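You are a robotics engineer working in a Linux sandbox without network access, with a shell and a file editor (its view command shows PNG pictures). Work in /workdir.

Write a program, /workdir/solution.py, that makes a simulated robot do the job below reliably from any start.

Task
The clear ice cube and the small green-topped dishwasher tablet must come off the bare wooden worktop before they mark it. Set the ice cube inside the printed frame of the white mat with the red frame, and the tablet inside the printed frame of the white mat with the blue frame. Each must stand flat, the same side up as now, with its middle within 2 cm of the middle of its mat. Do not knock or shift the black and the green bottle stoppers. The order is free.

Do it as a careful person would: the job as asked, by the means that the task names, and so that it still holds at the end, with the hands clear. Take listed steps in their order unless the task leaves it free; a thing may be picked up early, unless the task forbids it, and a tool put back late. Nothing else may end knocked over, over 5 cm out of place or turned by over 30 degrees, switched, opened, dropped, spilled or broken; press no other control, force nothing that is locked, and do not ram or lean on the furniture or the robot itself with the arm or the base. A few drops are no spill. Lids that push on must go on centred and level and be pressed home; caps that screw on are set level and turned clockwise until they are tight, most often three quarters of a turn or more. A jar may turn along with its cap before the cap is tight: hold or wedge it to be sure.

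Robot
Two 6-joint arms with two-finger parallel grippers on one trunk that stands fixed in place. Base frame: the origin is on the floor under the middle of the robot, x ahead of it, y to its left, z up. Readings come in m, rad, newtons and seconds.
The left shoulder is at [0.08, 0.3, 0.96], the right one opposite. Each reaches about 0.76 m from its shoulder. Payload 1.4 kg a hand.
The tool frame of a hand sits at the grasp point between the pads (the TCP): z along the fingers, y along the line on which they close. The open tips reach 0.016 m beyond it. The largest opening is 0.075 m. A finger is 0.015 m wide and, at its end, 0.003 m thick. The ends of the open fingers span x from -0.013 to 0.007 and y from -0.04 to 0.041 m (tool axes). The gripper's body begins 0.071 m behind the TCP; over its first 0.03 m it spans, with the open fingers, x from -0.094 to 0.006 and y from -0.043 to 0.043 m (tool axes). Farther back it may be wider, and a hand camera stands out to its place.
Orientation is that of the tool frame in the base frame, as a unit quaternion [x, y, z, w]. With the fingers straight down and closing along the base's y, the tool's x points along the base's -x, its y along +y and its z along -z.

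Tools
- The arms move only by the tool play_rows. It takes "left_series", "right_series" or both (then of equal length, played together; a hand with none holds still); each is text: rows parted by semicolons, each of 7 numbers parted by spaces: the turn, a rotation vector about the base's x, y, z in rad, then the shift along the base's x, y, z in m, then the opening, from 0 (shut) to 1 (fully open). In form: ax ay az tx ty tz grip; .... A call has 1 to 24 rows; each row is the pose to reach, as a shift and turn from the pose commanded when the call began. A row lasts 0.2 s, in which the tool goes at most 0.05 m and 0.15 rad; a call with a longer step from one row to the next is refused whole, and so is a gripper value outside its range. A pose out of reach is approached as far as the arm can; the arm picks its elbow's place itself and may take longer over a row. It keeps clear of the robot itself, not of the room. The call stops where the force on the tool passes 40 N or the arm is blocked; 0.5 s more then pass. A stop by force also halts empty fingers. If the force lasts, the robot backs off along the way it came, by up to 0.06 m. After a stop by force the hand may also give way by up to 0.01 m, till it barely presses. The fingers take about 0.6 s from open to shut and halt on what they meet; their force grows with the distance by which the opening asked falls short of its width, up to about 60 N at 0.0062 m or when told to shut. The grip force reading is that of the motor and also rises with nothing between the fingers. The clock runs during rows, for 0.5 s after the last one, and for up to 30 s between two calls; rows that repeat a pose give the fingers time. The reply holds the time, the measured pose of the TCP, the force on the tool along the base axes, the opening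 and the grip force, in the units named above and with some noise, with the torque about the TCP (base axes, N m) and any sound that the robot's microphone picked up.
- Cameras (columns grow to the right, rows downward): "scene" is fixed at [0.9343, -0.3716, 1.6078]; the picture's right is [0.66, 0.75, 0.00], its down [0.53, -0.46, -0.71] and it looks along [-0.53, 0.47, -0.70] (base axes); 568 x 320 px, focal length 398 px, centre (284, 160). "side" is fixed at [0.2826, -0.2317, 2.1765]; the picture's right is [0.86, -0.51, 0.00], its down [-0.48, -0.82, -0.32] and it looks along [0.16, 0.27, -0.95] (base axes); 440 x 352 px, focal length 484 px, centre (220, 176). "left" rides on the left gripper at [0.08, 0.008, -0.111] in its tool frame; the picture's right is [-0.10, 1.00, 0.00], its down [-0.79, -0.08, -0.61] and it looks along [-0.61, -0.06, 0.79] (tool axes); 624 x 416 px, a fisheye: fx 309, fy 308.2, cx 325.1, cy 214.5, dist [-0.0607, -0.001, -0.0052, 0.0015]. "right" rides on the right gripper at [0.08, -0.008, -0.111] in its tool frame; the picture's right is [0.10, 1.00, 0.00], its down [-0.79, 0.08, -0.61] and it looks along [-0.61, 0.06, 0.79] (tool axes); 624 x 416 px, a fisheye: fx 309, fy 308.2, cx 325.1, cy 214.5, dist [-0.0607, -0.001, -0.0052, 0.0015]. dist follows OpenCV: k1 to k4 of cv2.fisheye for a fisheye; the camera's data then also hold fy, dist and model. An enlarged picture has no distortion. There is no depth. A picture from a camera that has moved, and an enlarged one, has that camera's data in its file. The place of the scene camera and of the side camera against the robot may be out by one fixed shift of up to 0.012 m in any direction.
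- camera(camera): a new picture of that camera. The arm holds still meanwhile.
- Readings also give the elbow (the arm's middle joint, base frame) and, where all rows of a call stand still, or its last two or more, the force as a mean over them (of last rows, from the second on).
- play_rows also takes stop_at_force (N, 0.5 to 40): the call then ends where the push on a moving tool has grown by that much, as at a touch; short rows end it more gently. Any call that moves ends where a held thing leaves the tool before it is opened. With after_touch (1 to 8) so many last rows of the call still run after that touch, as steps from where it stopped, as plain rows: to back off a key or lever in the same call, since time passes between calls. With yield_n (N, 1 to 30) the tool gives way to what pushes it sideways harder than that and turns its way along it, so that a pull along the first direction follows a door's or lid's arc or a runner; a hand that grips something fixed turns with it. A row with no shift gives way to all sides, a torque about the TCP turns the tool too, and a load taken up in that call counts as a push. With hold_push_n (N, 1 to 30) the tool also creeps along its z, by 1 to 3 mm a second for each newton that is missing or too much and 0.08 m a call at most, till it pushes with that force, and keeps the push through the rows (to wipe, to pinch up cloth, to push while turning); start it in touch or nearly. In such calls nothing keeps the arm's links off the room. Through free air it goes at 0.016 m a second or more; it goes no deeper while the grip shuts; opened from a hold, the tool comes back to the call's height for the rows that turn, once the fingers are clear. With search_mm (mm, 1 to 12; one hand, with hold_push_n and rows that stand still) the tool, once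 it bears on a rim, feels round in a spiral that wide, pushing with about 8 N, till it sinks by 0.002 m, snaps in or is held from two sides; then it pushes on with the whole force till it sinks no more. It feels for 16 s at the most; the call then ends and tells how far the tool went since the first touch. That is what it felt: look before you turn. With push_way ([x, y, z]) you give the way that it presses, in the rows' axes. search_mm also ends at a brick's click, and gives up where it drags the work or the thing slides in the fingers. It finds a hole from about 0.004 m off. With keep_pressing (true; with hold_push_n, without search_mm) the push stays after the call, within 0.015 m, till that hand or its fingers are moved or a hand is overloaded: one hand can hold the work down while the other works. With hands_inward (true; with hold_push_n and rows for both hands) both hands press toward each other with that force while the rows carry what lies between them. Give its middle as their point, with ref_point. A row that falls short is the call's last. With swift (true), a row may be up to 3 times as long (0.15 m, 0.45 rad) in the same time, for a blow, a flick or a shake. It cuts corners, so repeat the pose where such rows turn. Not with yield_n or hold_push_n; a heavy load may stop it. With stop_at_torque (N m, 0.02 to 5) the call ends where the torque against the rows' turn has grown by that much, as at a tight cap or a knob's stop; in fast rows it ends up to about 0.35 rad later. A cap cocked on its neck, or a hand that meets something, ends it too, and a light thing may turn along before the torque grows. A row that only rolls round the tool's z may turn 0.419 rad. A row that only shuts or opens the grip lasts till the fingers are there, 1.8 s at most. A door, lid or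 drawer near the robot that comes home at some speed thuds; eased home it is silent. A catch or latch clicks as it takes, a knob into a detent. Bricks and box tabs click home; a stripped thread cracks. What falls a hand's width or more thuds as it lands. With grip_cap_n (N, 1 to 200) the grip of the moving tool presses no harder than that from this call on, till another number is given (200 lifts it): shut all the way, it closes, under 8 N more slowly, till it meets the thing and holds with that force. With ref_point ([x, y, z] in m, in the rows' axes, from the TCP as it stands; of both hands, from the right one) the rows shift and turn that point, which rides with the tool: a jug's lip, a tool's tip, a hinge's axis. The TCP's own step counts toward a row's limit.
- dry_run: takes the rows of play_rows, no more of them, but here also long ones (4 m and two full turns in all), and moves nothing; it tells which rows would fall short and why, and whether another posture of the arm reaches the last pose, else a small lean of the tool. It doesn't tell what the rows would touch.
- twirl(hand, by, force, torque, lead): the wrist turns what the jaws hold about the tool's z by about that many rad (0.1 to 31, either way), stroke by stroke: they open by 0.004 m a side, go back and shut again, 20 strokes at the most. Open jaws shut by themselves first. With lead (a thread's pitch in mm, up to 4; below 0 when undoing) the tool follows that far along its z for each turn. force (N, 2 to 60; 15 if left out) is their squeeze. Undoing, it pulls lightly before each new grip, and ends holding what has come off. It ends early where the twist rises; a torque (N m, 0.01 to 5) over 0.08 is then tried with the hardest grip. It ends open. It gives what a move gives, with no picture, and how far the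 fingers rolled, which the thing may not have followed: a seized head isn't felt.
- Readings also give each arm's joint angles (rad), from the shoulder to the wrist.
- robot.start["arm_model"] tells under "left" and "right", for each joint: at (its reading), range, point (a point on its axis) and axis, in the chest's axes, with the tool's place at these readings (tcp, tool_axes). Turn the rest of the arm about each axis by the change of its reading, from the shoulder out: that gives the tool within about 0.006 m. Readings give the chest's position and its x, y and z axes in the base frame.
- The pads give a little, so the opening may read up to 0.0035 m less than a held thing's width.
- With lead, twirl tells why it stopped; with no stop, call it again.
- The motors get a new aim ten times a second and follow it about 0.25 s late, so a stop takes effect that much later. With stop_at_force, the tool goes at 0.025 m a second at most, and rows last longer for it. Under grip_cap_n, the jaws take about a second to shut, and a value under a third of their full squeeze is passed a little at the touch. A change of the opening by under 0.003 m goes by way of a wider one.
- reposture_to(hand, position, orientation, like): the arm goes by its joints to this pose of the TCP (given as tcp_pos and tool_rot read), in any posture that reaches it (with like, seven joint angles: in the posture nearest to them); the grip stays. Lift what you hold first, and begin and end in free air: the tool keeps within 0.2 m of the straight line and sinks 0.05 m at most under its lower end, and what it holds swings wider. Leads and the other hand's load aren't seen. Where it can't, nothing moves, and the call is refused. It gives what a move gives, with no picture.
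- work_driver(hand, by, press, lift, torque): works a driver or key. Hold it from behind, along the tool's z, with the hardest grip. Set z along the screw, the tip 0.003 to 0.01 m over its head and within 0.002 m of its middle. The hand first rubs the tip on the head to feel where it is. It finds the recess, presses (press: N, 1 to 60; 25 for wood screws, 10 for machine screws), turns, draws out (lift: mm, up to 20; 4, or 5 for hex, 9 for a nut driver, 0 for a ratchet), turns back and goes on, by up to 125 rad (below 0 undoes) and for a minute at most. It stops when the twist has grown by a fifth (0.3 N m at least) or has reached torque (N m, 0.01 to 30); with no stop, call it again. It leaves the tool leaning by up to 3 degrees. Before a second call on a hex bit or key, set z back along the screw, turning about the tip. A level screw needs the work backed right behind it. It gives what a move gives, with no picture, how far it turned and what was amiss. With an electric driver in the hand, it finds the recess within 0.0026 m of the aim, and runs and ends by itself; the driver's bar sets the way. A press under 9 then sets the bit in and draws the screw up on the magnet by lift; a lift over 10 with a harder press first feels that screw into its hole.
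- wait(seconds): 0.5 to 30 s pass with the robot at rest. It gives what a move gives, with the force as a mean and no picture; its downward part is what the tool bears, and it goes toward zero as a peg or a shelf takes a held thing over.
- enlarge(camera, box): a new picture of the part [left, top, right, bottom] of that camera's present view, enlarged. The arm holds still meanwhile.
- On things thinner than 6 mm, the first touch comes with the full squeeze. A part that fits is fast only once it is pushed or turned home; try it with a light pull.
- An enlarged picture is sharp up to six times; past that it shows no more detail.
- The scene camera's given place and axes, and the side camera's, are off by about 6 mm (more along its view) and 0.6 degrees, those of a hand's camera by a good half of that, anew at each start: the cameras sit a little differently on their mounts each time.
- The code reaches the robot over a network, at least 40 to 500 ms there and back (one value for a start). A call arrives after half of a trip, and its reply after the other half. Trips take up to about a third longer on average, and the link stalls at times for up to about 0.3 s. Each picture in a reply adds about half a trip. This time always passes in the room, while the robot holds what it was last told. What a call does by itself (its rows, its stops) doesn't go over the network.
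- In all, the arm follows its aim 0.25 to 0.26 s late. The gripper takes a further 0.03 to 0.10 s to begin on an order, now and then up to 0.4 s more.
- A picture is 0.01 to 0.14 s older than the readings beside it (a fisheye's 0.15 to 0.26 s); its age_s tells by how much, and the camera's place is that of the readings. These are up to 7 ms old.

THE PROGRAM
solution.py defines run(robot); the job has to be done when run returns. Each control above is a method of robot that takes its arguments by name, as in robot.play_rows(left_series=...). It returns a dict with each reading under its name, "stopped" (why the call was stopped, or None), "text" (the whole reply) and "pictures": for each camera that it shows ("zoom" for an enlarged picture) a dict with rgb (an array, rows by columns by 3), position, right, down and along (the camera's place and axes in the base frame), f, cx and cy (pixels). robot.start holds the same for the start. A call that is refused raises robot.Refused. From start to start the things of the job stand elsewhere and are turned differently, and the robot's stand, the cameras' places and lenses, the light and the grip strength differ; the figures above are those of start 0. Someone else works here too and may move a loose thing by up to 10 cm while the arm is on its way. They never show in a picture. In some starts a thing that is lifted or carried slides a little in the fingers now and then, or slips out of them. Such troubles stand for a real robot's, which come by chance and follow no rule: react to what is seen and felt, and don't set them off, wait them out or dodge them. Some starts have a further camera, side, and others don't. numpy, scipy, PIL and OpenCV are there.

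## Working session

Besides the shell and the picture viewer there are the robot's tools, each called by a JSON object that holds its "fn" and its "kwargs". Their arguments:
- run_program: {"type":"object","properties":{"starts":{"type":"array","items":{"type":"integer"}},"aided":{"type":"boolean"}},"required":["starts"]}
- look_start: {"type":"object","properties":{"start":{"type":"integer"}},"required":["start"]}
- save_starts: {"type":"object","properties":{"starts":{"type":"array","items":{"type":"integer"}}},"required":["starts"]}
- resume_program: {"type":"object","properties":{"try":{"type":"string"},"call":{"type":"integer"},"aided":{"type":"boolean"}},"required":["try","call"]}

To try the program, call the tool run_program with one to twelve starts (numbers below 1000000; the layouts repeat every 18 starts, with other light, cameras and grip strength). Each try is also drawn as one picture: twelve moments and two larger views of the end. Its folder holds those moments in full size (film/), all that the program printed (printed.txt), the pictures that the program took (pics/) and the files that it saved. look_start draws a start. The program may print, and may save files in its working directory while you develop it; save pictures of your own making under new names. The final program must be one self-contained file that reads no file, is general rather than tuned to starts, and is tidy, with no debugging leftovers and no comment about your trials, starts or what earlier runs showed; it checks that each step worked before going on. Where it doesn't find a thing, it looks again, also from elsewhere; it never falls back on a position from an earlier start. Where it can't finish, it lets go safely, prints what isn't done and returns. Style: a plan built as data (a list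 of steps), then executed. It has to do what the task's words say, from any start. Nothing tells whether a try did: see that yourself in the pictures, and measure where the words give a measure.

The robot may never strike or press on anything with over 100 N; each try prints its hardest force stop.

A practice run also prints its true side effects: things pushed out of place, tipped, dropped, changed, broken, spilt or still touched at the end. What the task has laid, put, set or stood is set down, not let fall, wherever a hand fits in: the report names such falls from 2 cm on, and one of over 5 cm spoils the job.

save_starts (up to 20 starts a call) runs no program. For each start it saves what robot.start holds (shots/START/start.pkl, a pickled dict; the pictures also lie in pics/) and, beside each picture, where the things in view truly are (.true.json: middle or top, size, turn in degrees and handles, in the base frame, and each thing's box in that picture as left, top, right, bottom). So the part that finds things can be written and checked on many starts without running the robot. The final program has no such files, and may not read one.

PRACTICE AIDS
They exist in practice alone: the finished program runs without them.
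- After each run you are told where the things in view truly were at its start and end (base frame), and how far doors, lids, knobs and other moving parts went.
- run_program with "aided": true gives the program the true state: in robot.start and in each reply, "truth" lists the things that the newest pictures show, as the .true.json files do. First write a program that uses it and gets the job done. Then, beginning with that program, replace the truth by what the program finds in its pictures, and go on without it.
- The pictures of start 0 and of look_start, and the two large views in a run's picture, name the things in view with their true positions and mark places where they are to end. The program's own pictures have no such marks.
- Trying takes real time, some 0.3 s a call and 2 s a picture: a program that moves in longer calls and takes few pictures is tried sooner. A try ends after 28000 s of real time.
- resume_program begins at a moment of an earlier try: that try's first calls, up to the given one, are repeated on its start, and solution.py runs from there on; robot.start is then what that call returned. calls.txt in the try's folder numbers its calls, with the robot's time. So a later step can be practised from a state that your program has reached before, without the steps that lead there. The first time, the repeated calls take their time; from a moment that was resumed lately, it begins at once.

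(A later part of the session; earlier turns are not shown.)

```bash
cd /workdir && cat src/h_job.py; cat force_blind.py; cat src/z_dev.py
```

```text
# ---------------------------------------------------------------- the job

Step = namedtuple("Step", "action arguments")
TRAVEL_Z = WORKTOP_Z + 0.09
GRIP_FORCE = 20
WELL_PLACED, PLACED = 0.012, 0.017
MOST_PLANS, MOST_LEGS, MOST_STROKES = 20, 30, 10
PRESS_DEPTH = 0.016
# Heights and turns from which the hand looks at a thing, one after the other until it is seen.
HOVERS = [(0.085, 0.0), (0.085, 0.0), (0.065, 18 * DEG), (0.11, -18 * DEG), (0.085, 0.0)]
ONLOOKER = Grip(45 * DEG, 0.025, 0.01)
# Reaches, outward headings and leans with which a hand looks over the worktop, clear of what stands at its ends.
LOOK_OUTS = [(0.42, -30 * DEG, 24 * DEG), (0.27, 10 * DEG, 15 * DEG)]


class Job:
    """Makes plans and carries out their steps."""

    def __init__(self, robot):
        self.belief = Belief()
        self.arms = {side: Arm(robot, side, self.belief) for side in ("left", "right")}
        self.eyes = Eyes(robot, self.belief, self.arms)
        self.planner = Planner(self.belief, self.arms)
        self.out, self.homes, self.approaches, self.placings = set(), {}, Counter(), Counter()
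        self.choice, self.heading = None, None

    def in_place(self, name):
        """Whether a thing is on the middle of its mat; the first try has to be well within what is asked."""
        mat, tolerance = MAT_OF[name], WELL_PLACED if self.placings[name] < 2 else PLACED
        return {name, mat} <= self.belief.known and apart(self.belief[name], self.belief[mat]) < tolerance

    def plan(self):
        """The steps that remain to be done, each chosen for how things will stand by then."""
        names = [name for name, mat in MAT_OF.items() if {name, mat} <= self.belief.known]
        waiting, steps = [name for name in names if not self.in_place(name)], []
        planner, drawn = Planner(deepcopy(self.belief), self.arms), set(self.homes)
        for name in [name for name in waiting if np.isinf(planner.legs(name)[0])]:
            for thing in filter(planner.is_far, (name, MAT_OF[name])):
                steps.append(Step(self.draw_in, (thing,)))
                planner.belief.place(thing, planner.nearer_place(thing), 0.01)
                drawn.add(thing)
        while waiting:
            ways = {name: planner.legs(name) for name in waiting}
            name = min(waiting, key=lambda name: ways[name][0] + (name == TABLET) + 3 * (self.approaches[name] // 3))
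            waiting.remove(name)
            cost, legs = ways[name]
            if np.isinf(cost):
                steps += [Step(self.size_up, (thing,)) for thing in (name, MAT_OF[name])]
                continue
            for arm, goal in legs:
                steps += [Step(action, (arm, name, goal))
                          for action in (self.approach, self.pick_up, self.carry, self.set_down, self.inspect)]
            planner.belief.place(name, planner.belief[MAT_OF[name]], 0.01)
        steps += [Step(self.push_back, (mat,)) for mat in MATS if mat in drawn & self.belief.known]
        return steps + [Step(self.clear_hands, ())] + [Step(self.review, (name,)) for name in names]

    def survey(self):
        """Finds the things with the fixed cameras, and what they don't show with the hands' cameras."""
        self.eyes.survey(self.eyes.fixed)
        for arm, (reach, outward, lean) in product(self.arms.values(), LOOK_OUTS):
            if SOUGHT <= self.belief.known:
                return
            self.bring_out(arm)
            heading = outward * np.sign(arm.base[1])
            arm.move(Pose(on_worktop(arm.base + reach * towards(heading), 0.14), tool_frame(heading, lean)))
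            self.eyes.look(arm)
            self.eyes.survey([arm.side])
        if NEEDED - self.belief.known:
            self.clear_hands()
            self.eyes.mistakes.clear()
            self.eyes.survey(self.eyes.fixed)

    def rise(self, arm):
        """Lifts the hand to where it can travel over everything."""
        pose = arm.pose
        if pose.tcp[2] < TRAVEL_Z - 0.015:
            lift = TRAVEL_Z - pose.tcp[2]
            arm.move(Pose(pose.tcp + min(lift, 0.04) * UP - 0.01 * ahead_of(pose.frame), pose.frame), 0.012)
            if lift > 0.05:
                arm.move(raised(arm.pose, TRAVEL_Z - arm.pose.tcp[2]))

    def park(self, arm):
        self.rise(arm)
        arm.move(Pose(np.array([arm.base[0] + 0.25, arm.base[1], TRAVEL_Z + 0.02]), tool_frame(0.0, 10 * DEG)))
        self.out.remove(arm)

    def clear_hands(self):
        for arm in list(self.out):
            self.park(arm)

    def bring_out(self, arm):
        for other in self.out - {arm}:
            self.park(other)
        self.out.add(arm)
        self.rise(arm)

    def look_closely(self, arm, name, stance):
        """Looks at a thing from above the pose that stance() gives, and from elsewhere until it is seen."""
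        self.bring_out(arm)
        arm.opening = FULL_OPENING
        for height, swing in HOVERS:
            pose = stance()
            arm.move(raised(Pose(pose.tcp, turn(swing * UP) @ pose.frame), height))
            if self.eyes.look(arm, [name]).get(name) and apart(stance().tcp, pose.tcp) < 0.04:
                return
        self.eyes.mistakes.append((name, self.belief[name]))
        self.belief.known.discard(name)
        raise Setback(f"the hand's camera doesn't show the {name}")

    def approach(self, arm, name, goal):
        """Brings the open hand over the thing, and chooses the grip from what the hand's camera shows."""
        def stance():
            self.choice = self.planner.choose(arm, name, goal)
            if not np.isfinite(self.choice.cost):
                raise Setback(f"the {arm.side} arm can't move the {name}")
            return self.planner.pick_pose(name, self.choice.grip, self.choice.twist)

        self.approaches[name] += 1
        self.look_closely(arm, name, stance)
        arm.settle(raised(stance(), HOVERS[0][0]), 0.012, pace=0.03, tries=1)

    def pick_up(self, arm, name, goal):
        """Comes down round the thing, looking on the way, grips it and lifts it."""
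        _, grip, twist, opening = self.choice
        arm.opening, expected = opening, self.belief[name]
        for lift, needed in ((KINDS[name].height + 0.012, {name}), (0.006, set())):
            arm.settle(raised(self.planner.pick_pose(name, grip, twist), lift), 0.004, tries=3)
            if needed - set(self.eyes.look(arm, needed)) or apart(self.belief[name], expected) > 0.015:
                raise Setback(f"the {name} is not where it was")
            pose = self.planner.pick_pose(name, grip, twist)
            if clearance(pose, opening, self.planner.obstacles(name)) < 0.001:
                raise Setback(f"something is in the way of the {name}")
        if arm.settle(pose, 0.0022, pace=0.005) > 0.006:
            raise Setback(f"the hand doesn't get down to the {name}")

        arm.set_opening(0.0, grip_cap_n=GRIP_FORCE)
        pose, origin, quarter = arm.pose, self.belief[name], round(twist / (np.pi / 2))
        if not -0.005 < arm.width - 2 * KINDS[name].half[1 - quarter % 2] < 0.003:
            arm.set_opening(opening)
            raise Setback(f"the fingers did not close squarely on the {name}")
        foot = on_worktop(origin, self.belief.level(name))
        heading = heading_of(pose.frame)
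        grip = Grip(np.arccos(-pose.frame[2, 2]), pose.tcp[2] - foot[2], (foot - pose.tcp) @ towards(heading))
        arm.load = Load(name, grip, -quarter * np.pi / 2, arm.width, opening, np.array([*origin[:2], heading]), 0.0)
        self.belief.known.discard(name)
        arm.settle(raised(arm.pose, LOW_CARRY), 0.006, pace=0.006, tries=2)

    @staticmethod
    def check_hold(arm):
        if arm.width < arm.load.width - 0.006:
            raise Setback(f"the {arm.load.name} slipped out of the fingers")

    def watch_load(self, arm, needed=()):
        """Follows how the load sits in the fingers, and looks round. Returns what `Eyes.look` does."""
        self.check_hold(arm)
        view = self.eyes.view(arm.side)
        slide = max(self.eyes.slide(arm, view), 0.0)
        if abs(slide - arm.load.slide) > 0.003:
            arm.load = arm.load._replace(slide=slide)
            if arm.load.overlap < 0.35 * KINDS[arm.load.name].height and self.approaches[arm.load.name] < 8:
                raise Setback(f"the {arm.load.name} has slid to the fingertips")
        return self.eyes.look(arm, needed, view)

    def end_pose(self, arm, goal):
        return self.planner.place_pose(arm, goal, arm.load.grip, self.heading)[0]

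    def carry(self, arm, name, goal):
        """Takes the load to just above its goal in short legs, and follows the mat if that has been moved."""
        self.watch_load(arm)
        for _ in range(MOST_LEGS):
            cost, self.heading = self.planner.place_choice(arm, goal, arm.load.grip, arm.load.opening, self.planner.obstacles(name))
            if not np.isfinite(cost):
                raise Setback(f"the {name} can't be set down as it is held")
            end = self.end_pose(arm, goal)
            level, stop, *later_stops = self.planner.route(arm, end)
            if not -0.012 < level.tcp[2] - arm.pose.tcp[2] < 0.006:
                arm.settle(level, 0.006, pace=0.008, tries=2)
            arm.move(stop, 0.012)
            seen = self.watch_load(arm)
            if not later_stops and goal.mat and goal.mat not in seen:
                arm.move(raised(stop, 0.02), 0.008)
                self.watch_load(arm, [goal.mat])
            if not later_stops and apart(self.end_pose(arm, goal).tcp, end.tcp) < 0.015:
                return
        raise Setback(f"the {name} does not get to its place")

    def set_down(self, arm, name, goal):
        pose = self.end_pose(arm, goal)
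        arm.settle(raised(pose, 0.008 + arm.load.slide), 0.003, pace=0.008, tries=3)
        self.placings[name] += bool(goal.mat)
        self.lower(arm, pose)

    def lower(self, arm, pose):
        """Brings the load down until it stands, and lets it go; the soft arm gives way to one that has slid."""
        self.check_hold(arm)
        slide = arm.load.slide
        arm.settle(Pose(pose.tcp + (slide / 2 - 0.002) * UP, pose.frame), 0.002, pace=0.004, tries=1)
        height = arm.pose.tcp[2] - pose.tcp[2]
        if height > 0.003 and not 0.003 < slide < height + 0.003:
            arm.move(Pose(arm.pose.tcp - min(height, max(slide, 0.004)) * UP, pose.frame), 0.004)
        self.check_hold(arm)
        self.let_go(arm, 0.005)

    def let_go(self, arm, doubt):
        load, arm.load = arm.load, None
        self.belief.place(load.name, load.pose(arm.pose), doubt)
        room = clearance(arm.pose, load.opening, self.planner.obstacles(load.name))
        arm.set_opening(load.opening if room > 0.002 else load.width + 0.008)

    def inspect(self, arm, name, goal):
        """Lifts the hand off the thing and checks that it stands where it should."""
        self.rise(arm)
        if name not in self.eyes.look(arm, [name]):
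            raise Setback(f"the {name} is not seen where it was set down")
        if goal.mat and not self.in_place(name):
            raise Setback(f"the {name} is off the middle of its mat")

    def size_up(self, name):
        """Looks at a thing with the nearer hand's camera. Returns that arm."""
        arm = self.planner.nearer_arm(name)
        self.look_closely(arm, name, lambda: hand_at(ONLOOKER, self.belief[name], arm.bearing(self.belief[name])))
        return arm

    def slide_to(self, arm, name, end, tolerance):
        """Presses a fingertip on a thing and slides it over the worktop, stroke by stroke."""
        self.look_closely(arm, name, lambda: self.planner.stroke(arm, name, end)[0])
        for _ in range(MOST_STROKES):
            for lift, needed in ((0.03, {name}), (0.01, set())):
                arm.settle(raised(self.planner.stroke(arm, name, end)[0], lift), 0.004, tries=3)
                if needed - set(self.eyes.look(arm, needed)):
                    raise Setback(f"no camera shows the {name}")
            pose, way = self.planner.stroke(arm, name, end)
            arm.move(Pose(pose.tcp - PRESS_DEPTH * UP, turn(3 * DEG * np.cross(UP, ahead_of(pose.frame))) @ pose.frame), 0.005)
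            pressing = arm.pose
            arm.move(Pose(pressing.tcp + way, pressing.frame), 0.005)
            self.belief.shift(name, (arm.pose.tcp - pressing.tcp) * [0.6, 0.6, 0], [0.012, 0.012, 6 * DEG])
            arm.move(Pose(arm.pose.tcp + (PRESS_DEPTH + 0.012) * UP, pose.frame), 0.008)
            if name in self.eyes.look(arm, [name]) and apart(self.belief[name], end) < tolerance:
                return self.rise(arm)
        raise Setback(f"the {name} doesn't follow the fingertip")

    def draw_in(self, name):
        """Draws a thing or a mat nearer if it is too far away to be worked on."""
        arm = self.size_up(name)
        self.homes.setdefault(name, self.belief[name])
        if self.planner.is_far(name):
            self.slide_to(arm, name, self.planner.nearer_place(name), 0.008)

    def push_back(self, mat):
        """Returns a mat that was drawn in to its place."""
        if apart(self.belief[mat], self.homes[mat]) > 0.03:
            self.slide_to(self.size_up(mat), mat, self.homes[mat], 0.02)

    def review(self, name):
        """Checks, with the hands clear, that the thing still stands on its mat."""
        for camera in self.eyes.fixed:
            view = self.eyes.close_up(self.eyes.view(camera), on_worktop(self.belief[name]), 0.08)
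            if all(self.belief.in_view(view, thing) and self.belief.track(view, thing) for thing in (MAT_OF[name], name)):
                break
        else:
            self.size_up(name)
            self.clear_hands()
        if not self.in_place(name):
            raise Setback(f"the {name} is not on the {MAT_OF[name]}")

    def put_aside(self, arm):
        """Frees the hand: what it still holds is set down, where it is or else where it was taken."""
        load = arm.load
        try:
            self.check_hold(arm)
            place = load.pose(arm.pose)
            pose = hand_at(load.grip, place, heading_of(arm.pose.frame))
            if clearance(pose, load.width + 0.008, self.planner.obstacles(load.name), load) > 0.001:
                self.lower(arm, pose)
            else:
                self.carry(arm, load.name, Goal(None, load.origin))
                self.set_down(arm, load.name, Goal(None, load.origin))
        except Setback:
            if arm.load:
                self.let_go(arm, 0.02)
                self.belief.loosen(load.name, [0, 0, 30 * DEG])
        self.rise(arm)
        self.eyes.look(arm, [load.name])

    def return_mats(self):
        for mat in self.belief.known & set(self.homes) & set(MATS):
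            self.push_back(mat)

    def free_hands(self):
        for arm in self.out:
            if arm.load:
                self.put_aside(arm)

    def work(self):
        """One plan, made and carried out; a setback ends it early."""
        self.free_hands()
        if NEEDED - self.belief.known:
            self.survey()
        for step in self.plan():
            step.action(*step.arguments)


def attempt(action):
    try:
        action()
        return True
    except Setback as setback:
        print(f"Setback: {setback}.")
        return False


def run(robot):
    job, plans_ended = Job(robot), 0
    for _ in range(MOST_PLANS):
        if attempt(job.work):
            plans_ended += 1
            if plans_ended == 3 or all(map(job.in_place, MAT_OF)):
                break
    for action in (job.free_hands, job.return_mats, job.clear_hands) * 2:
        attempt(action)
    for name, mat in MAT_OF.items():
        print(f"The {name} stands on the {mat}." if job.in_place(name) else f"Not done: the {name} is not on the {mat}.")

# ---- development: the fixed cameras' search fails for some things
_run2 = run
def run(robot):
    pick = int(round(robot.start["pictures"]["scene"]["f"] * 100)) % 3
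    blind = [{ICE}, {ICE, TABLET, STOPPERS[0]}, {ICE, BLUE_MAT}][pick]
    _p("BLIND", blind)
    old = search
    globals()["search"] = lambda view, name, *a, **k: [] if name in blind and view.camera in ("scene", "side") else old(view, name, *a, **k)
    _run2(robot)


# ================================================================ development wrapper
import pickle as _pickle, copy as _copy, time as _time, traceback as _tb
_LOG = open("dev.txt", "w"); _LOOKS = []
def _p(*a):
    print(*a, file=_LOG); _LOG.flush()
def _f(v, k=1e3, d=1): return "[" + " ".join(f"{x*k:.{d}f}" for x in np.ravel(v)) + "]"
def _wrap(cls, name, after=None, before=None):
    old = getattr(cls, name)
    def new(self, *a, **k):
        if before: before(self, *a, **k)
        r = old(self, *a, **k)
        if after: after(self, r, *a, **k)
        return r
    new.__name__ = name
    setattr(cls, name, new)
class _Robot:
    def __init__(s, robot, side):
        s.r = robot; s.start = dict(robot.start); s.Refused = robot.Refused; s.truth = robot.start.get("truth"); s.calls = []; s.t = 0
        if not side: s.start["pictures"] = {k: v for k, v in robot.start["pictures"].items() if k != "side"}
    def __getattr__(s, n):
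        def call(**k):
            r = getattr(s.r, n)(**k); s.calls.append((n, k, r)); s.truth = r.get("truth") or s.truth; s.t = r.get("time", s.t)
            return r
        return call
def _err(b, name):
    tr = [t for t in (_R.truth or []) if t["name"].split()[-1] == name.replace("stopper ", "stopper\n").split("\n")[0].split()[-1]]
    if not tr: return _f(b[name][:2], 1e3, 0) + f"{b[name][2]/DEG:.0f}"
    t = min(tr, key=lambda t: apart(t["centre"], b[name])); per = KINDS[name].period
    return _f(b[name][:2] - t["centre"][:2]) + (f"{wrap(b[name][2]-t['yaw']*DEG, per)/DEG:.0f}" if per else "")
_old_fuse = Belief.fuse
def _fuse(self, view, name, seen, least):
    ok = _old_fuse(self, view, name, seen, least)
    sc = match(view, outline(name, self[name], view.eye), np.zeros((1, 3)), 0.6, 0.45)[0]
    _LOOKS.append((len(_R.calls) - 1, view.camera, name, ok, self[name], view.eye.copy(), view.axes.copy(), view.size.copy(), view.focal.copy()))
    _BUF.append(f"{name[:4]+name[-1]}{'' if ok else '!REJ'}{'*' if least == 0 else ''} {sc:.2f} {_err(self, name)}")
    return ok
Belief.fuse = _fuse; _BUF = []
def _flush(tag):
    _p(f"    {tag} #{len(_R.calls)}: " + "; ".join(_BUF)); _BUF.clear()
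_wrap(Belief, "track", after=lambda s, r, view, name: r or _BUF.append(f"{name[:5]} MISSED"))
_wrap(Eyes, "look", after=lambda s, r, arm, *a: _flush(f"look e={_f(s.belief[arm.side][:3])}{_f(s.belief[arm.side][3:], 1/DEG)}"),
      before=lambda s, arm, *a: _STATES.append((len(_R.calls), _copy.deepcopy(s.belief), arm.side, arm.readings, arm.load, arm.mount_error, arm.mount_score, a[:1])))
_STATES = []
def _truth(name):
    tr = [t for t in (_R.truth or []) if t["name"].split()[-1] == name.split()[-1]]
    return tr[0] if tr else None
def _slide(s, r, arm, view):
    t = _truth(arm.load.name); foot = arm.load.foot(arm.pose); x = ""
    if t:
        d = np.array(t["centre"]) - foot - KINDS[arm.load.name].height / 2 * UP
        x = f" true {_f(-d[2])} ah {_f(d @ towards(heading_of(arm.pose.frame)))} tilt {t.get('tilt')} z {(t['centre'][2]-WORKTOP_Z-KINDS[arm.load.name].height/2)*1e3:.0f}"
    _p(f"    slide #{len(_R.calls)} {None if r is None else _f(r)} was {arm.load.slide*1e3:.0f} lift {(foot[2]-WORKTOP_Z)*1e3:.0f}{x} f{arm.readings[arm.side+'_gripper_force']}")
_wrap(Eyes, "slide", after=_slide)
_wrap(Eyes, "survey", after=lambda s, r, *a: _flush("survey"))
_wrap(Arm, "check_mount", after=lambda s, r, *a: _p(f"    mount {_f(s.mount_error)} {s.mount_score:.2f}"))
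_wrap(Arm, "move", after=lambda s, r, pose, *a, **k: _p(f"      t{_R.t:.0f} move->{_f(pose.tcp - [0, 0, WORKTOP_Z], 1e3, 0)} miss {_f(s.way_to(pose)[3:])}{_f(s.way_to(pose)[:3], 1/DEG)} F{_f(s.readings[s.side+'_ft_force'], 1, 0)} w{s.width*1e3:.1f} r{s.spare_reach(s.pose)*1e3:.0f} {s.readings['stopped'] or ''}{'SHORT' if 'out of reach' in s.readings['text'] else ''}"))
_wrap(Arm, "set_opening", after=lambda s, r, *a, **k: _p(f"      grip w{s.width*1e3:.1f} f{s.readings[s.side+'_gripper_force']} z{(s.pose.tcp[2]-WORKTOP_Z)*1e3:.1f} F{_f(s.readings[s.side+'_ft_force'], 1, 0)}"))
for _n in [n for n, v in vars(Job).items() if callable(v) and not n.startswith("_") and n in ("approach", "pick_up", "carry", "set_down", "inspect", "put_aside", "park", "survey", "draw_mat", "return_mat", "look_out", "review", "size_up", "draw_in", "push_back")]:
    _wrap(Job, _n, before=lambda s, *a, _n=_n, **k: _p(f"{_n} {[getattr(x, 'side', x if isinstance(x, str) else '') for x in a]}" + (f" cost {s.choice.cost:.2f} lean {s.choice.grip.lean/DEG:.0f} h {s.choice.grip.height*1e3:.0f} ah {s.choice.grip.ahead*1e3:.0f} tw {s.choice.twist/DEG:.0f} op {s.choice.opening*1e3:.0f}" if _n == "pick_up" else "")))
_old_init = Setback.__init__
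def _sb(self, *a): _old_init(self, *a); _p("SETBACK", *a)
Setback.__init__ = _sb
_run = run
def run(robot):
    global _R
    _R = _Robot(robot, side=_SIDE(robot)); t = _time.process_time()
    try:
        _run(_R)
    except Exception:
        _p(_tb.format_exc()); raise
    finally:
        _p(f"END t={_R.t} calls={len(_R.calls)} cpu={_time.process_time()-t:.0f}")
        plain = lambda b: (b.slots, b.mean, b.spread, b.known)
        _pickle.dump(dict(start=_R.start, calls=_R.calls, looks=_LOOKS, states=[(s[0], plain(s[1]), s[2], s[3], s[4] and [tuple(x) if isinstance(x, tuple) else x for x in s[4]], *s[5:]) for s in _STATES]), open("log.pkl", "wb"))
def _SIDE(robot):
    return int(round(robot.start["pictures"]["scene"]["f"] * 10)) % 2 == 0
```

```bash
cd /workdir && cat src/c_outline.py src/d_belief.py
```

```text
# ---------------------------------------------------------------- outlines of the things

# Points on an edge, with its direction, the way out of the thing, and the picture channel that drops by
# about `contrast` from `gap` inside the edge to `gap` outside it.
Edges = namedtuple("Edges", "points tangents outward channel contrast gap")


def box_corners(half, low, high):
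    return grid([-half[0], half[0]], [-half[1], half[1]], [low, high]).reshape(-1, 3)


def drum_corners(radius, low, high):
    angles = np.arange(12) * np.pi / 6
    return np.array([[radius * np.cos(a), radius * np.sin(a), z] for a in angles for z in (low, high)])


def flatten(points, eye, middle):
    ray = unit(middle - eye)
    side = unit(np.cross(ray, np.eye(3)[np.argmin(np.abs(ray))]))
    offsets = points - eye
    return np.float32(np.c_[offsets @ side, offsets @ np.cross(ray, side)] / (offsets @ ray)[:, None])


def silhouette(corners, eye, rounding, spacing):
    """Points, tangents and outward normals on the outline of a rounded convex solid as seen from the eye."""
    middle = corners.mean(0)
    first = corners[cv2.convexHull(flatten(corners, eye, middle), returnPoints=False).ravel()]
    sides = np.roll(first, -1, 0) - first
    outward = unit(np.cross(first - eye, sides))
    outward *= np.sign(np.sum(outward * (first - middle), -1, keepdims=True))
    seen_length = np.linalg.norm(np.cross(sides, unit(first - eye)), axis=-1)
    counts = np.round(seen_length / spacing).astype(int)
    index = np.repeat(np.arange(len(first)), counts)
    along = np.concatenate([(np.arange(n) + 0.75) / (n + 0.5) for n in counts])[:, None]
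    return first[index] + along * sides[index] + rounding * outward[index], unit(sides)[index], outward[index]


def square(half, reach, count, height):
    """Points, tangents and outward normals on the sides of a level square, up to `reach` from their middles."""
    outward = np.repeat([towards(k * np.pi / 2) for k in range(4)], count, 0)
    tangents = np.cross(UP, outward)
    along = np.tile(np.linspace(-reach, reach, count), 4)[:, None]
    return half * outward + along * tangents + height * UP, tangents, outward


def stopper_outline(eye):
    solids = drum_corners(0.0148, 0.001, 0.0115), drum_corners(0.0078, 0.012, 0.034)
    parts = []
    for own, other in (solids, solids[::-1]):
        edge = silhouette(own, eye, 0.001, 0.004)
        cover = cv2.convexHull(flatten(other, eye, other.mean(0)))
        beside = flatten(edge[0] + 0.002 * edge[2], eye, other.mean(0))
        free = [cv2.pointPolygonTest(cover, tuple(map(float, p)), False) < 0 for p in beside]
        parts.append([array[free] for array in edge])
    return [np.concatenate(pair) for pair in zip(*parts)]


def outline(name, pose, eye):
    """The edges that a thing standing at pose (x, y, yaw) shows to the eye."""
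    axes, foot = turn(pose[2] * UP), on_worktop(pose)
    eye = (eye - foot) @ axes
    half, height = np.array(KINDS[name].half), KINDS[name].height
    if name in MATS:
        inner = square(FRAME_INNER, 0.028, 6, height)
        outer = square(FRAME_OUTER, 0.028, 6, height)
        frame = [np.concatenate(pair) for pair in zip(inner, (outer[0], outer[1], -outer[2]))]
        edges = [Edges(*frame, "light", 0.2, 0.0023),
                 Edges(*silhouette(box_corners(half, 0.0005, height), eye, 0, 0.012), "light", 0.4, 0.003)]
    elif name == TABLET:
        green_layer = box_corners(half - 0.0015, 0.0115, height - 0.0015)
        edges = [Edges(*silhouette(green_layer, eye, 0.0015, 0.004), "green", 0.12, 0.003)]
    elif name in STOPPERS:
        edges = [Edges(*stopper_outline(eye), "dark_or_green", 0.6, 0.003)]
    else:
        core = box_corners(half - ICE_ROUNDING, ICE_ROUNDING, height - ICE_ROUNDING)
        edges = [Edges(*silhouette(core, eye, ICE_ROUNDING - 0.0003, 0.003), "lines", 0.8, 0.0025)]
    return [e._replace(points=e.points @ axes.T + foot, tangents=e.tangents @ axes.T, outward=e.outward @ axes.T)
            for e in edges]


def in_picture(view, edges):
    """Pixels and unit normals of the edge points, and their gap in pixels."""
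    pixels = view.project(edges.points)
    tangents = unit(view.project(edges.points + 1e-4 * edges.tangents) - pixels)
    normals = tangents[:, ::-1] * [1, -1]
    gaps = np.sum((view.project(edges.points + edges.gap * edges.outward) - pixels) * normals, -1)
    return pixels, normals * np.sign(gaps)[:, None], np.abs(gaps)


def edge_response(view, edges, pixels, normals, gaps):
    """How strongly the picture shows the edges at these pixels; 1 is a clear edge."""
    if edges.channel == "lines":
        step = np.clip(gaps, 4.0, 9.0)[..., None] * normals
        outside = np.maximum(view.line_strength(pixels + step, normals), view.line_strength(pixels + 1.6 * step, normals))
        return (view.line_strength(pixels, normals) - outside) / edges.contrast
    step = np.maximum(gaps, 0.9)[..., None] * normals
    channel = getattr(view, edges.channel)
    return (view.sample(channel, pixels - step) - view.sample(channel, pixels + step)) / edges.contrast


def match(view, all_edges, shifts, slack, needed):
    """Share of an outline that the picture confirms, for each of the shifts.

    Slack widens the edges; where less than the needed share of them is in view, the rest counts as missing.
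    """
    total, seen, count = 0.0, 0.0, 0
    for edges in all_edges:
        _, normals, gaps = in_picture(view, edges)
        pixels = view.project(edges.points + shifts[:, None])
        shown = view.shows(pixels)
        response = np.tanh(edge_response(view, edges, pixels, normals, slack * gaps))
        total, seen, count = total + (response * shown).sum(-1), seen + shown.sum(-1), count + len(gaps)
    return total / np.maximum(seen, needed * count + 1e-9)


def best_pose(view, name, guess, radius, step, yaws, slack=1.0, needed=0.85):
    """The best matching pose on a grid round the guess, and its score."""
    steps = np.arange(-radius, radius + 1e-9, step)
    shifts = grid(steps, steps, [0.0]).reshape(-1, 3)
    best = -1.0, np.array(guess)
    for yaw in yaws if KINDS[name].period else [0.0]:
        pose = np.array([guess[0], guess[1], yaw])
        scores = match(view, outline(name, pose, view.eye), shifts, slack, needed)
        if scores.max() > best[0]:
            best = scores.max(), pose + shifts[scores.argmax()]
    return best


def polish(view, name, pose):
    return best_pose(view, name, pose, 0.0024, 0.0006, pose[2] + np.arange(-6, 7, 2) * DEG, slack=0.5)


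def circle(count):
    return towards(np.arange(count) * 2 * np.pi / count)[:, :2]


def rings(view, name, places, radii):
    """Pixels on rings of these radii round the middle of a small thing at each of the places."""
    middles = on_worktop(places, KINDS[name].height * (0.85 if name == TABLET else 0.45))
    offsets = np.multiply.outer(radii, circle(12)) * view.pixels_per_metre(middles)[..., None, None, None]
    return view.project(middles)[..., None, None, :] + offsets


def blob_map(view, name, cells, cell):
    """A cheap measure, over a grid on the worktop, of where a thing may be."""
    points = on_worktop(cells, KINDS[name].height / 2)
    shown = view.shows(view.project(points))
    if name in MATS:
        light = view.sample(view.light, view.project(points))
        ink = np.minimum(cv2.morphologyEx(light, cv2.MORPH_BLACKHAT, np.ones((7, 7))), 0.4) * shown
        paper = cv2.morphologyEx(light, cv2.MORPH_CLOSE, np.ones((7, 7)))
        ink *= np.clip((paper - blur(light, 0.08 / cell) + 0.1) / 0.3, 0, 1)
        radius = np.linalg.norm(grid(*[np.arange(-28, 29) * cell] * 2), axis=-1)
        return cv2.filter2D(ink, -1, np.float32((radius > 0.037) & (radius < 0.05)))
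    channel = view.detail if name == ICE else view.green if name == TABLET else view.dark_or_green
    smooth = blur(channel, 0.002 * np.median(view.pixels_per_metre(points[shown])))
    radii = [0.011, 0.015, 0.019, 0.033] if name == ICE else [0.007, 0.033]
    samples = view.sample(smooth, rings(view, name, cells, radii))
    inside, around = np.sort(samples[..., :-1, :].max(-2), -1), np.sort(samples[..., -1, :], -1)
    return (inside[..., :6].mean(-1) - around[..., 5:9].mean(-1)) * shown


def looks_right(view, name, pose):
    """Colour checks that tell things of a like outline apart."""
    if name in MATS:
        frame, paper = (view.project(square(half, 0.026, 6, 0.002)[0] @ turn(pose[2] * UP).T + on_worktop(pose))
                        for half in ((FRAME_INNER + FRAME_OUTER) / 2, 0.031))
        tints = (view.sample(view.blue, frame) - view.sample(view.blue, paper))[view.shows(frame)]
        return len(tints) > 0 and np.mean(tints) * (1 if name == BLUE_MAT else -1) > 0.02
    pixels = rings(view, name, pose, [0.004, 0.008, 0.029, 0.034])
    colours = np.stack([view.sample(channel, pixels) for channel in (view.light, view.green, view.blue)], -1)
    around = colours[2:][view.shows(pixels[2:])]
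    if len(around) < 12 or not view.shows(pixels[:2]).all():
        return False
    wood = np.median(around, 0)
    plain = np.mean((np.abs(around - wood) < [0.45, 0.06, 0.09]).all(-1))
    clear = np.mean((np.abs(colours[:2] - wood - [0, 0.015, 0.03]) < [0.45, 0.07, 0.11]).all(-1))
    lighter, greener, _ = np.median(colours[:2], (0, 1)) - wood
    glare = 0.06 * (wood[0] > np.log(170))
    if plain < (0.6 if name == ICE else 0.45) or not (-0.33 < wood[1] < glare - 0.02 and -0.5 < wood[2] < glare - 0.04):
        return False
    if name == ICE:
        return abs(lighter) < 0.3 and clear > 0.7
    if name == TABLET:
        return greener > 0.1 and wood[0] + lighter > min(wood[0] - 0.25, np.log(110))
    return lighter + 0.9 < 9 * greener and (lighter < -0.15 or (lighter < 0.25 and greener > 0.17))


def search_round(view, name, place, radius):
    yaws = np.arange(0, KINDS[name].period - 1e-6, 7.5 * DEG)
    return polish(view, name, best_pose(view, name, place, radius, 0.002, yaws)[1])


def search(view, name, middle, radius, tries=3):
    """Matches of a thing within a circle on the worktop as (score, pose), the best first."""
    cell = 0.002 if name in MATS else 0.004
    steps = np.arange(-radius - 0.05, radius + 0.05, cell)
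    cells = grid(middle[0] + steps, middle[1] + steps)
    shown = view.shows(view.project(on_worktop(cells)))
    if shown.sum() < 100:
        return []
    cells = cells[np.ix_(shown.any(1), shown.any(0))]
    blobs = blob_map(view, name, cells, cell)
    peaks = (blobs == maximum_filter(blobs, round(0.028 / cell))) & (blobs > 0)
    peaks &= np.linalg.norm(cells - middle[:2], axis=-1) < radius
    places = cells[peaks][np.argsort(-blobs[peaks])[:30]]
    places = places[:2 * tries] if name in MATS else [p for p in places if looks_right(view, name, p)][:tries]
    found = [search_round(view, name, place, 0.012) for place in places]
    return sorted((entry for entry in found if looks_right(view, name, entry[1])), key=lambda entry: -entry[0])


# ---------------------------------------------------------------- what is known

class Belief:
    """The things' poses and the cameras' errors (shift and turn), with their joint uncertainty."""

    def __init__(self):
        self.slots, self.mean, self.spread = {}, np.zeros(0), np.zeros((0, 0))
        self.known, self.sightings = set(), []

    def __getitem__(self, key):
        return self.mean[self.slots[key]].copy()

    def reset(self, key, value, sigmas):
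        if key not in self.slots:
            self.slots[key] = slice(len(self.mean), len(self.mean) + len(value))
            self.mean, self.spread = np.pad(self.mean, (0, len(value))), np.pad(self.spread, (0, len(value)))
        slot = self.slots[key]
        self.mean[slot] = value
        self.spread[slot, :] = self.spread[:, slot] = 0
        self.loosen(key, sigmas)

    def loosen(self, key, sigmas):
        self.spread[self.slots[key], self.slots[key]] += np.diag(np.square(sigmas))

    def shift(self, name, way, sigmas):
        """Notes that a thing was slid this way; what stands on a mat goes with it."""
        for thing in self.known:
            if thing != name and name in MATS and apart(self[thing], self[name]) < KINDS[name].half[0]:
                self.shift(thing, way, sigmas)
        self.mean[self.slots[name]] += way
        self.loosen(name, sigmas)

    def place(self, name, pose, sigma):
        self.reset(name, pose, [sigma, sigma, 8 * DEG])
        self.known.add(name)

    def aim(self, view):
        """Puts the view's camera where it is believed to be."""
        error = self[view.camera]
        spin = turn(view.frame @ error[3:])
        view.eye = view.pivot + view.frame @ error[:3] + spin @ (view.given_eye - view.pivot)
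        view.axes = view.given_axes @ spin.T

    def aimed_anew(self, view, name, pose):
        """A view aimed as is believed now, and the pose at which it then shows what it showed at this pose."""
        middle, view = on_worktop(pose, KINDS[name].height / 2), copy(view)
        ray = view.axes @ (middle - view.eye)
        self.aim(view)
        ray = ray @ view.axes
        return view, np.array([*(view.eye + ray * (middle[2] - view.eye[2]) / ray[2])[:2], pose[2]])

    def slopes(self, view, name, points, directions):
        """How far a thing's points go along these directions in the picture for each change of the belief."""
        nudged = view.project(points[:, None] + 1e-4 * np.eye(3)) - view.project(points)[:, None]
        pull = np.sum(nudged * directions[:, None], -1) / 1e-4
        rows = np.zeros((len(points), len(self.mean)))
        rows[:, self.slots[name]] = np.c_[pull[:, :2], np.cross(points - on_worktop(self[name]), pull)[:, 2]]
        rows[:, self.slots[view.camera]] = -np.c_[pull @ view.frame, np.cross(points - view.pivot, pull) @ view.frame]
        return rows

    def doubt(self, view, name):
        """Standard error, on the worktop, of the place where the view is expected to show a thing."""
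        rows = self.slopes(view, name, np.array([on_worktop(self[name])] * 2), np.eye(2))
        rows = np.linalg.solve(rows[:, self.slots[name]][:, :2], rows)
        return np.sqrt(np.linalg.eigvalsh(rows @ self.spread @ rows.T)[-1])

    def edge_misses(self, view, name, reach):
        """Slopes, misses in pixels and weights of a thing's edge points against the edges nearby."""
        parts = []
        scale = view.pixels_per_metre(on_worktop(self[name]))
        sigma = np.hypot(0.5, (0.0009 if name == ICE else 0.0004) * scale)
        offsets = np.linspace(-1, 1, 25) * max(reach * scale, 1.5)
        for edges in outline(name, self[name], view.eye):
            pixels, normals, gaps = in_picture(view, edges)
            narrow = np.broadcast_to(gaps if name == ICE else np.minimum(gaps, 1.2), (len(offsets), len(gaps)))
            response = edge_response(view, edges, pixels + offsets[:, None, None] * normals, normals, narrow)
            misses = offsets[response.argmax(0)]
            usable = view.shows(pixels) & (response.max(0) > 0.3)
            weights = usable * 8 / len(gaps) / (sigma ** 2 + (misses * 0.001 / reach) ** 2)
            parts.append((self.slopes(view, name, edges.points, normals), misses, weights))
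        return [np.concatenate(part) for part in zip(*parts)]

    def fuse(self, view, name, seen, least_score):
        """Takes in a thing's outline, which the view shows near the pose `seen`, if it fits well enough."""
        def marks(pose):
            return np.repeat(on_worktop(pose[:2] + 0.012 * towards(pose[2] + np.array([0, np.pi]))[:, :2]), 2, 0)

        def adjust(rows, misses, weights):
            hessian = information + rows.T @ (rows * weights[:, None])
            self.mean += np.linalg.solve(hessian, rows.T @ (weights * misses) - information @ (self.mean - prior))
            self.aim(view)
            return hessian

        prior, information = self.mean.copy(), np.linalg.inv(self.spread)
        directions, goal = np.tile(np.eye(2), (2, 1)), view.project(marks(seen))
        for _ in range(3):
            points = marks(self[name])
            adjust(self.slopes(view, name, points, directions), np.sum((goal - view.project(points)) * directions, -1), np.ones(4))
        for reach in (0.003, 0.002, 0.0012):
            adjust(*self.edge_misses(view, name, reach))
        score = match(view, outline(name, self[name], view.eye), np.zeros((1, 3)), 0.6, 0.45)[0]
        surprise = (self.mean - prior) @ information @ (self.mean - prior)
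        fits = score >= least_score and surprise < 40
        if fits:
            rows, misses, weights = self.edge_misses(view, name, 0.0012)
            self.spread = np.linalg.inv(adjust(rows, misses, weights * np.clip((score - 0.25) / 0.65, 0.3, 1) ** 5))
        else:
            self.mean = prior
            self.aim(view)
        return fits

    def in_view(self, view, name):
        """Whether the view shows enough of a thing's expected place to tell if it is there."""
        pose = self[name]
        middle = on_worktop(pose, KINDS[name].height / 2)
        slope = (view.eye[2] - WORKTOP_Z) / np.linalg.norm(view.eye - middle)
        if slope < (0.2 if name in MATS else 0.14) or view.pixels_per_metre(middle) < KINDS[name].resolution:
            return False
        points = np.concatenate([edges.points for edges in outline(name, pose, view.eye)])
        return view.shows(view.project(points)).mean() > (0.45 if name in MATS else 0.7)

    def off_mats(self, name):
        """How far a small thing's middle is outside the nearest mat."""
        mats = [self[mat] for mat in MATS if mat in self.known and name not in MATS]
        offsets = [(on_worktop(self[name]) - on_worktop(mat)) @ turn(mat[2] * UP) for mat in mats]
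        return min((np.abs(offset).max() for offset in offsets), default=1.0) - KINDS[RED_MAT].half[0]

    def level(self, name):
        return MAT_THICKNESS if self.off_mats(name) < 0.004 else 0.0

    def track(self, view, name):
        """Looks for a thing where it is expected, and takes in what is seen of it."""
        view = view.over(self.level(name))
        self.aim(view)
        self.loosen(name, [0.0007, 0.0007, 0.3 * DEG])
        pose, radius = self[name], np.clip(3 * self.doubt(view, name), 0.006, 0.054)
        yaw_steps = np.ceil(np.sqrt(np.diag(self.spread)[self.slots[name]][2]) / (3 * DEG)) + 1
        yaws = pose[2] + 5 * DEG * np.arange(-yaw_steps, yaw_steps + 1)
        score, seen = best_pose(view, name, pose, radius, 0.002 if radius > 0.015 else 0.001, yaws, needed=0.45)
        if score < KINDS[name].sure:
            better, elsewhere = best_pose(view, name, pose, radius + 0.016, 0.002, yaws, needed=0.45)
            if better > max(score + 0.2, KINDS[name].sure):
                score, seen = better, elsewhere
                self.loosen(name, [0.01, 0.01, 5 * DEG])
        plausible = looks_right(view, name, seen) or self.off_mats(name) < 0.02
        least_score = KINDS[name].fair if plausible else np.inf if name in MATS else KINDS[name].sure
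        return score > least_score / 2 and self.fuse(view, name, seen, least_score)
```

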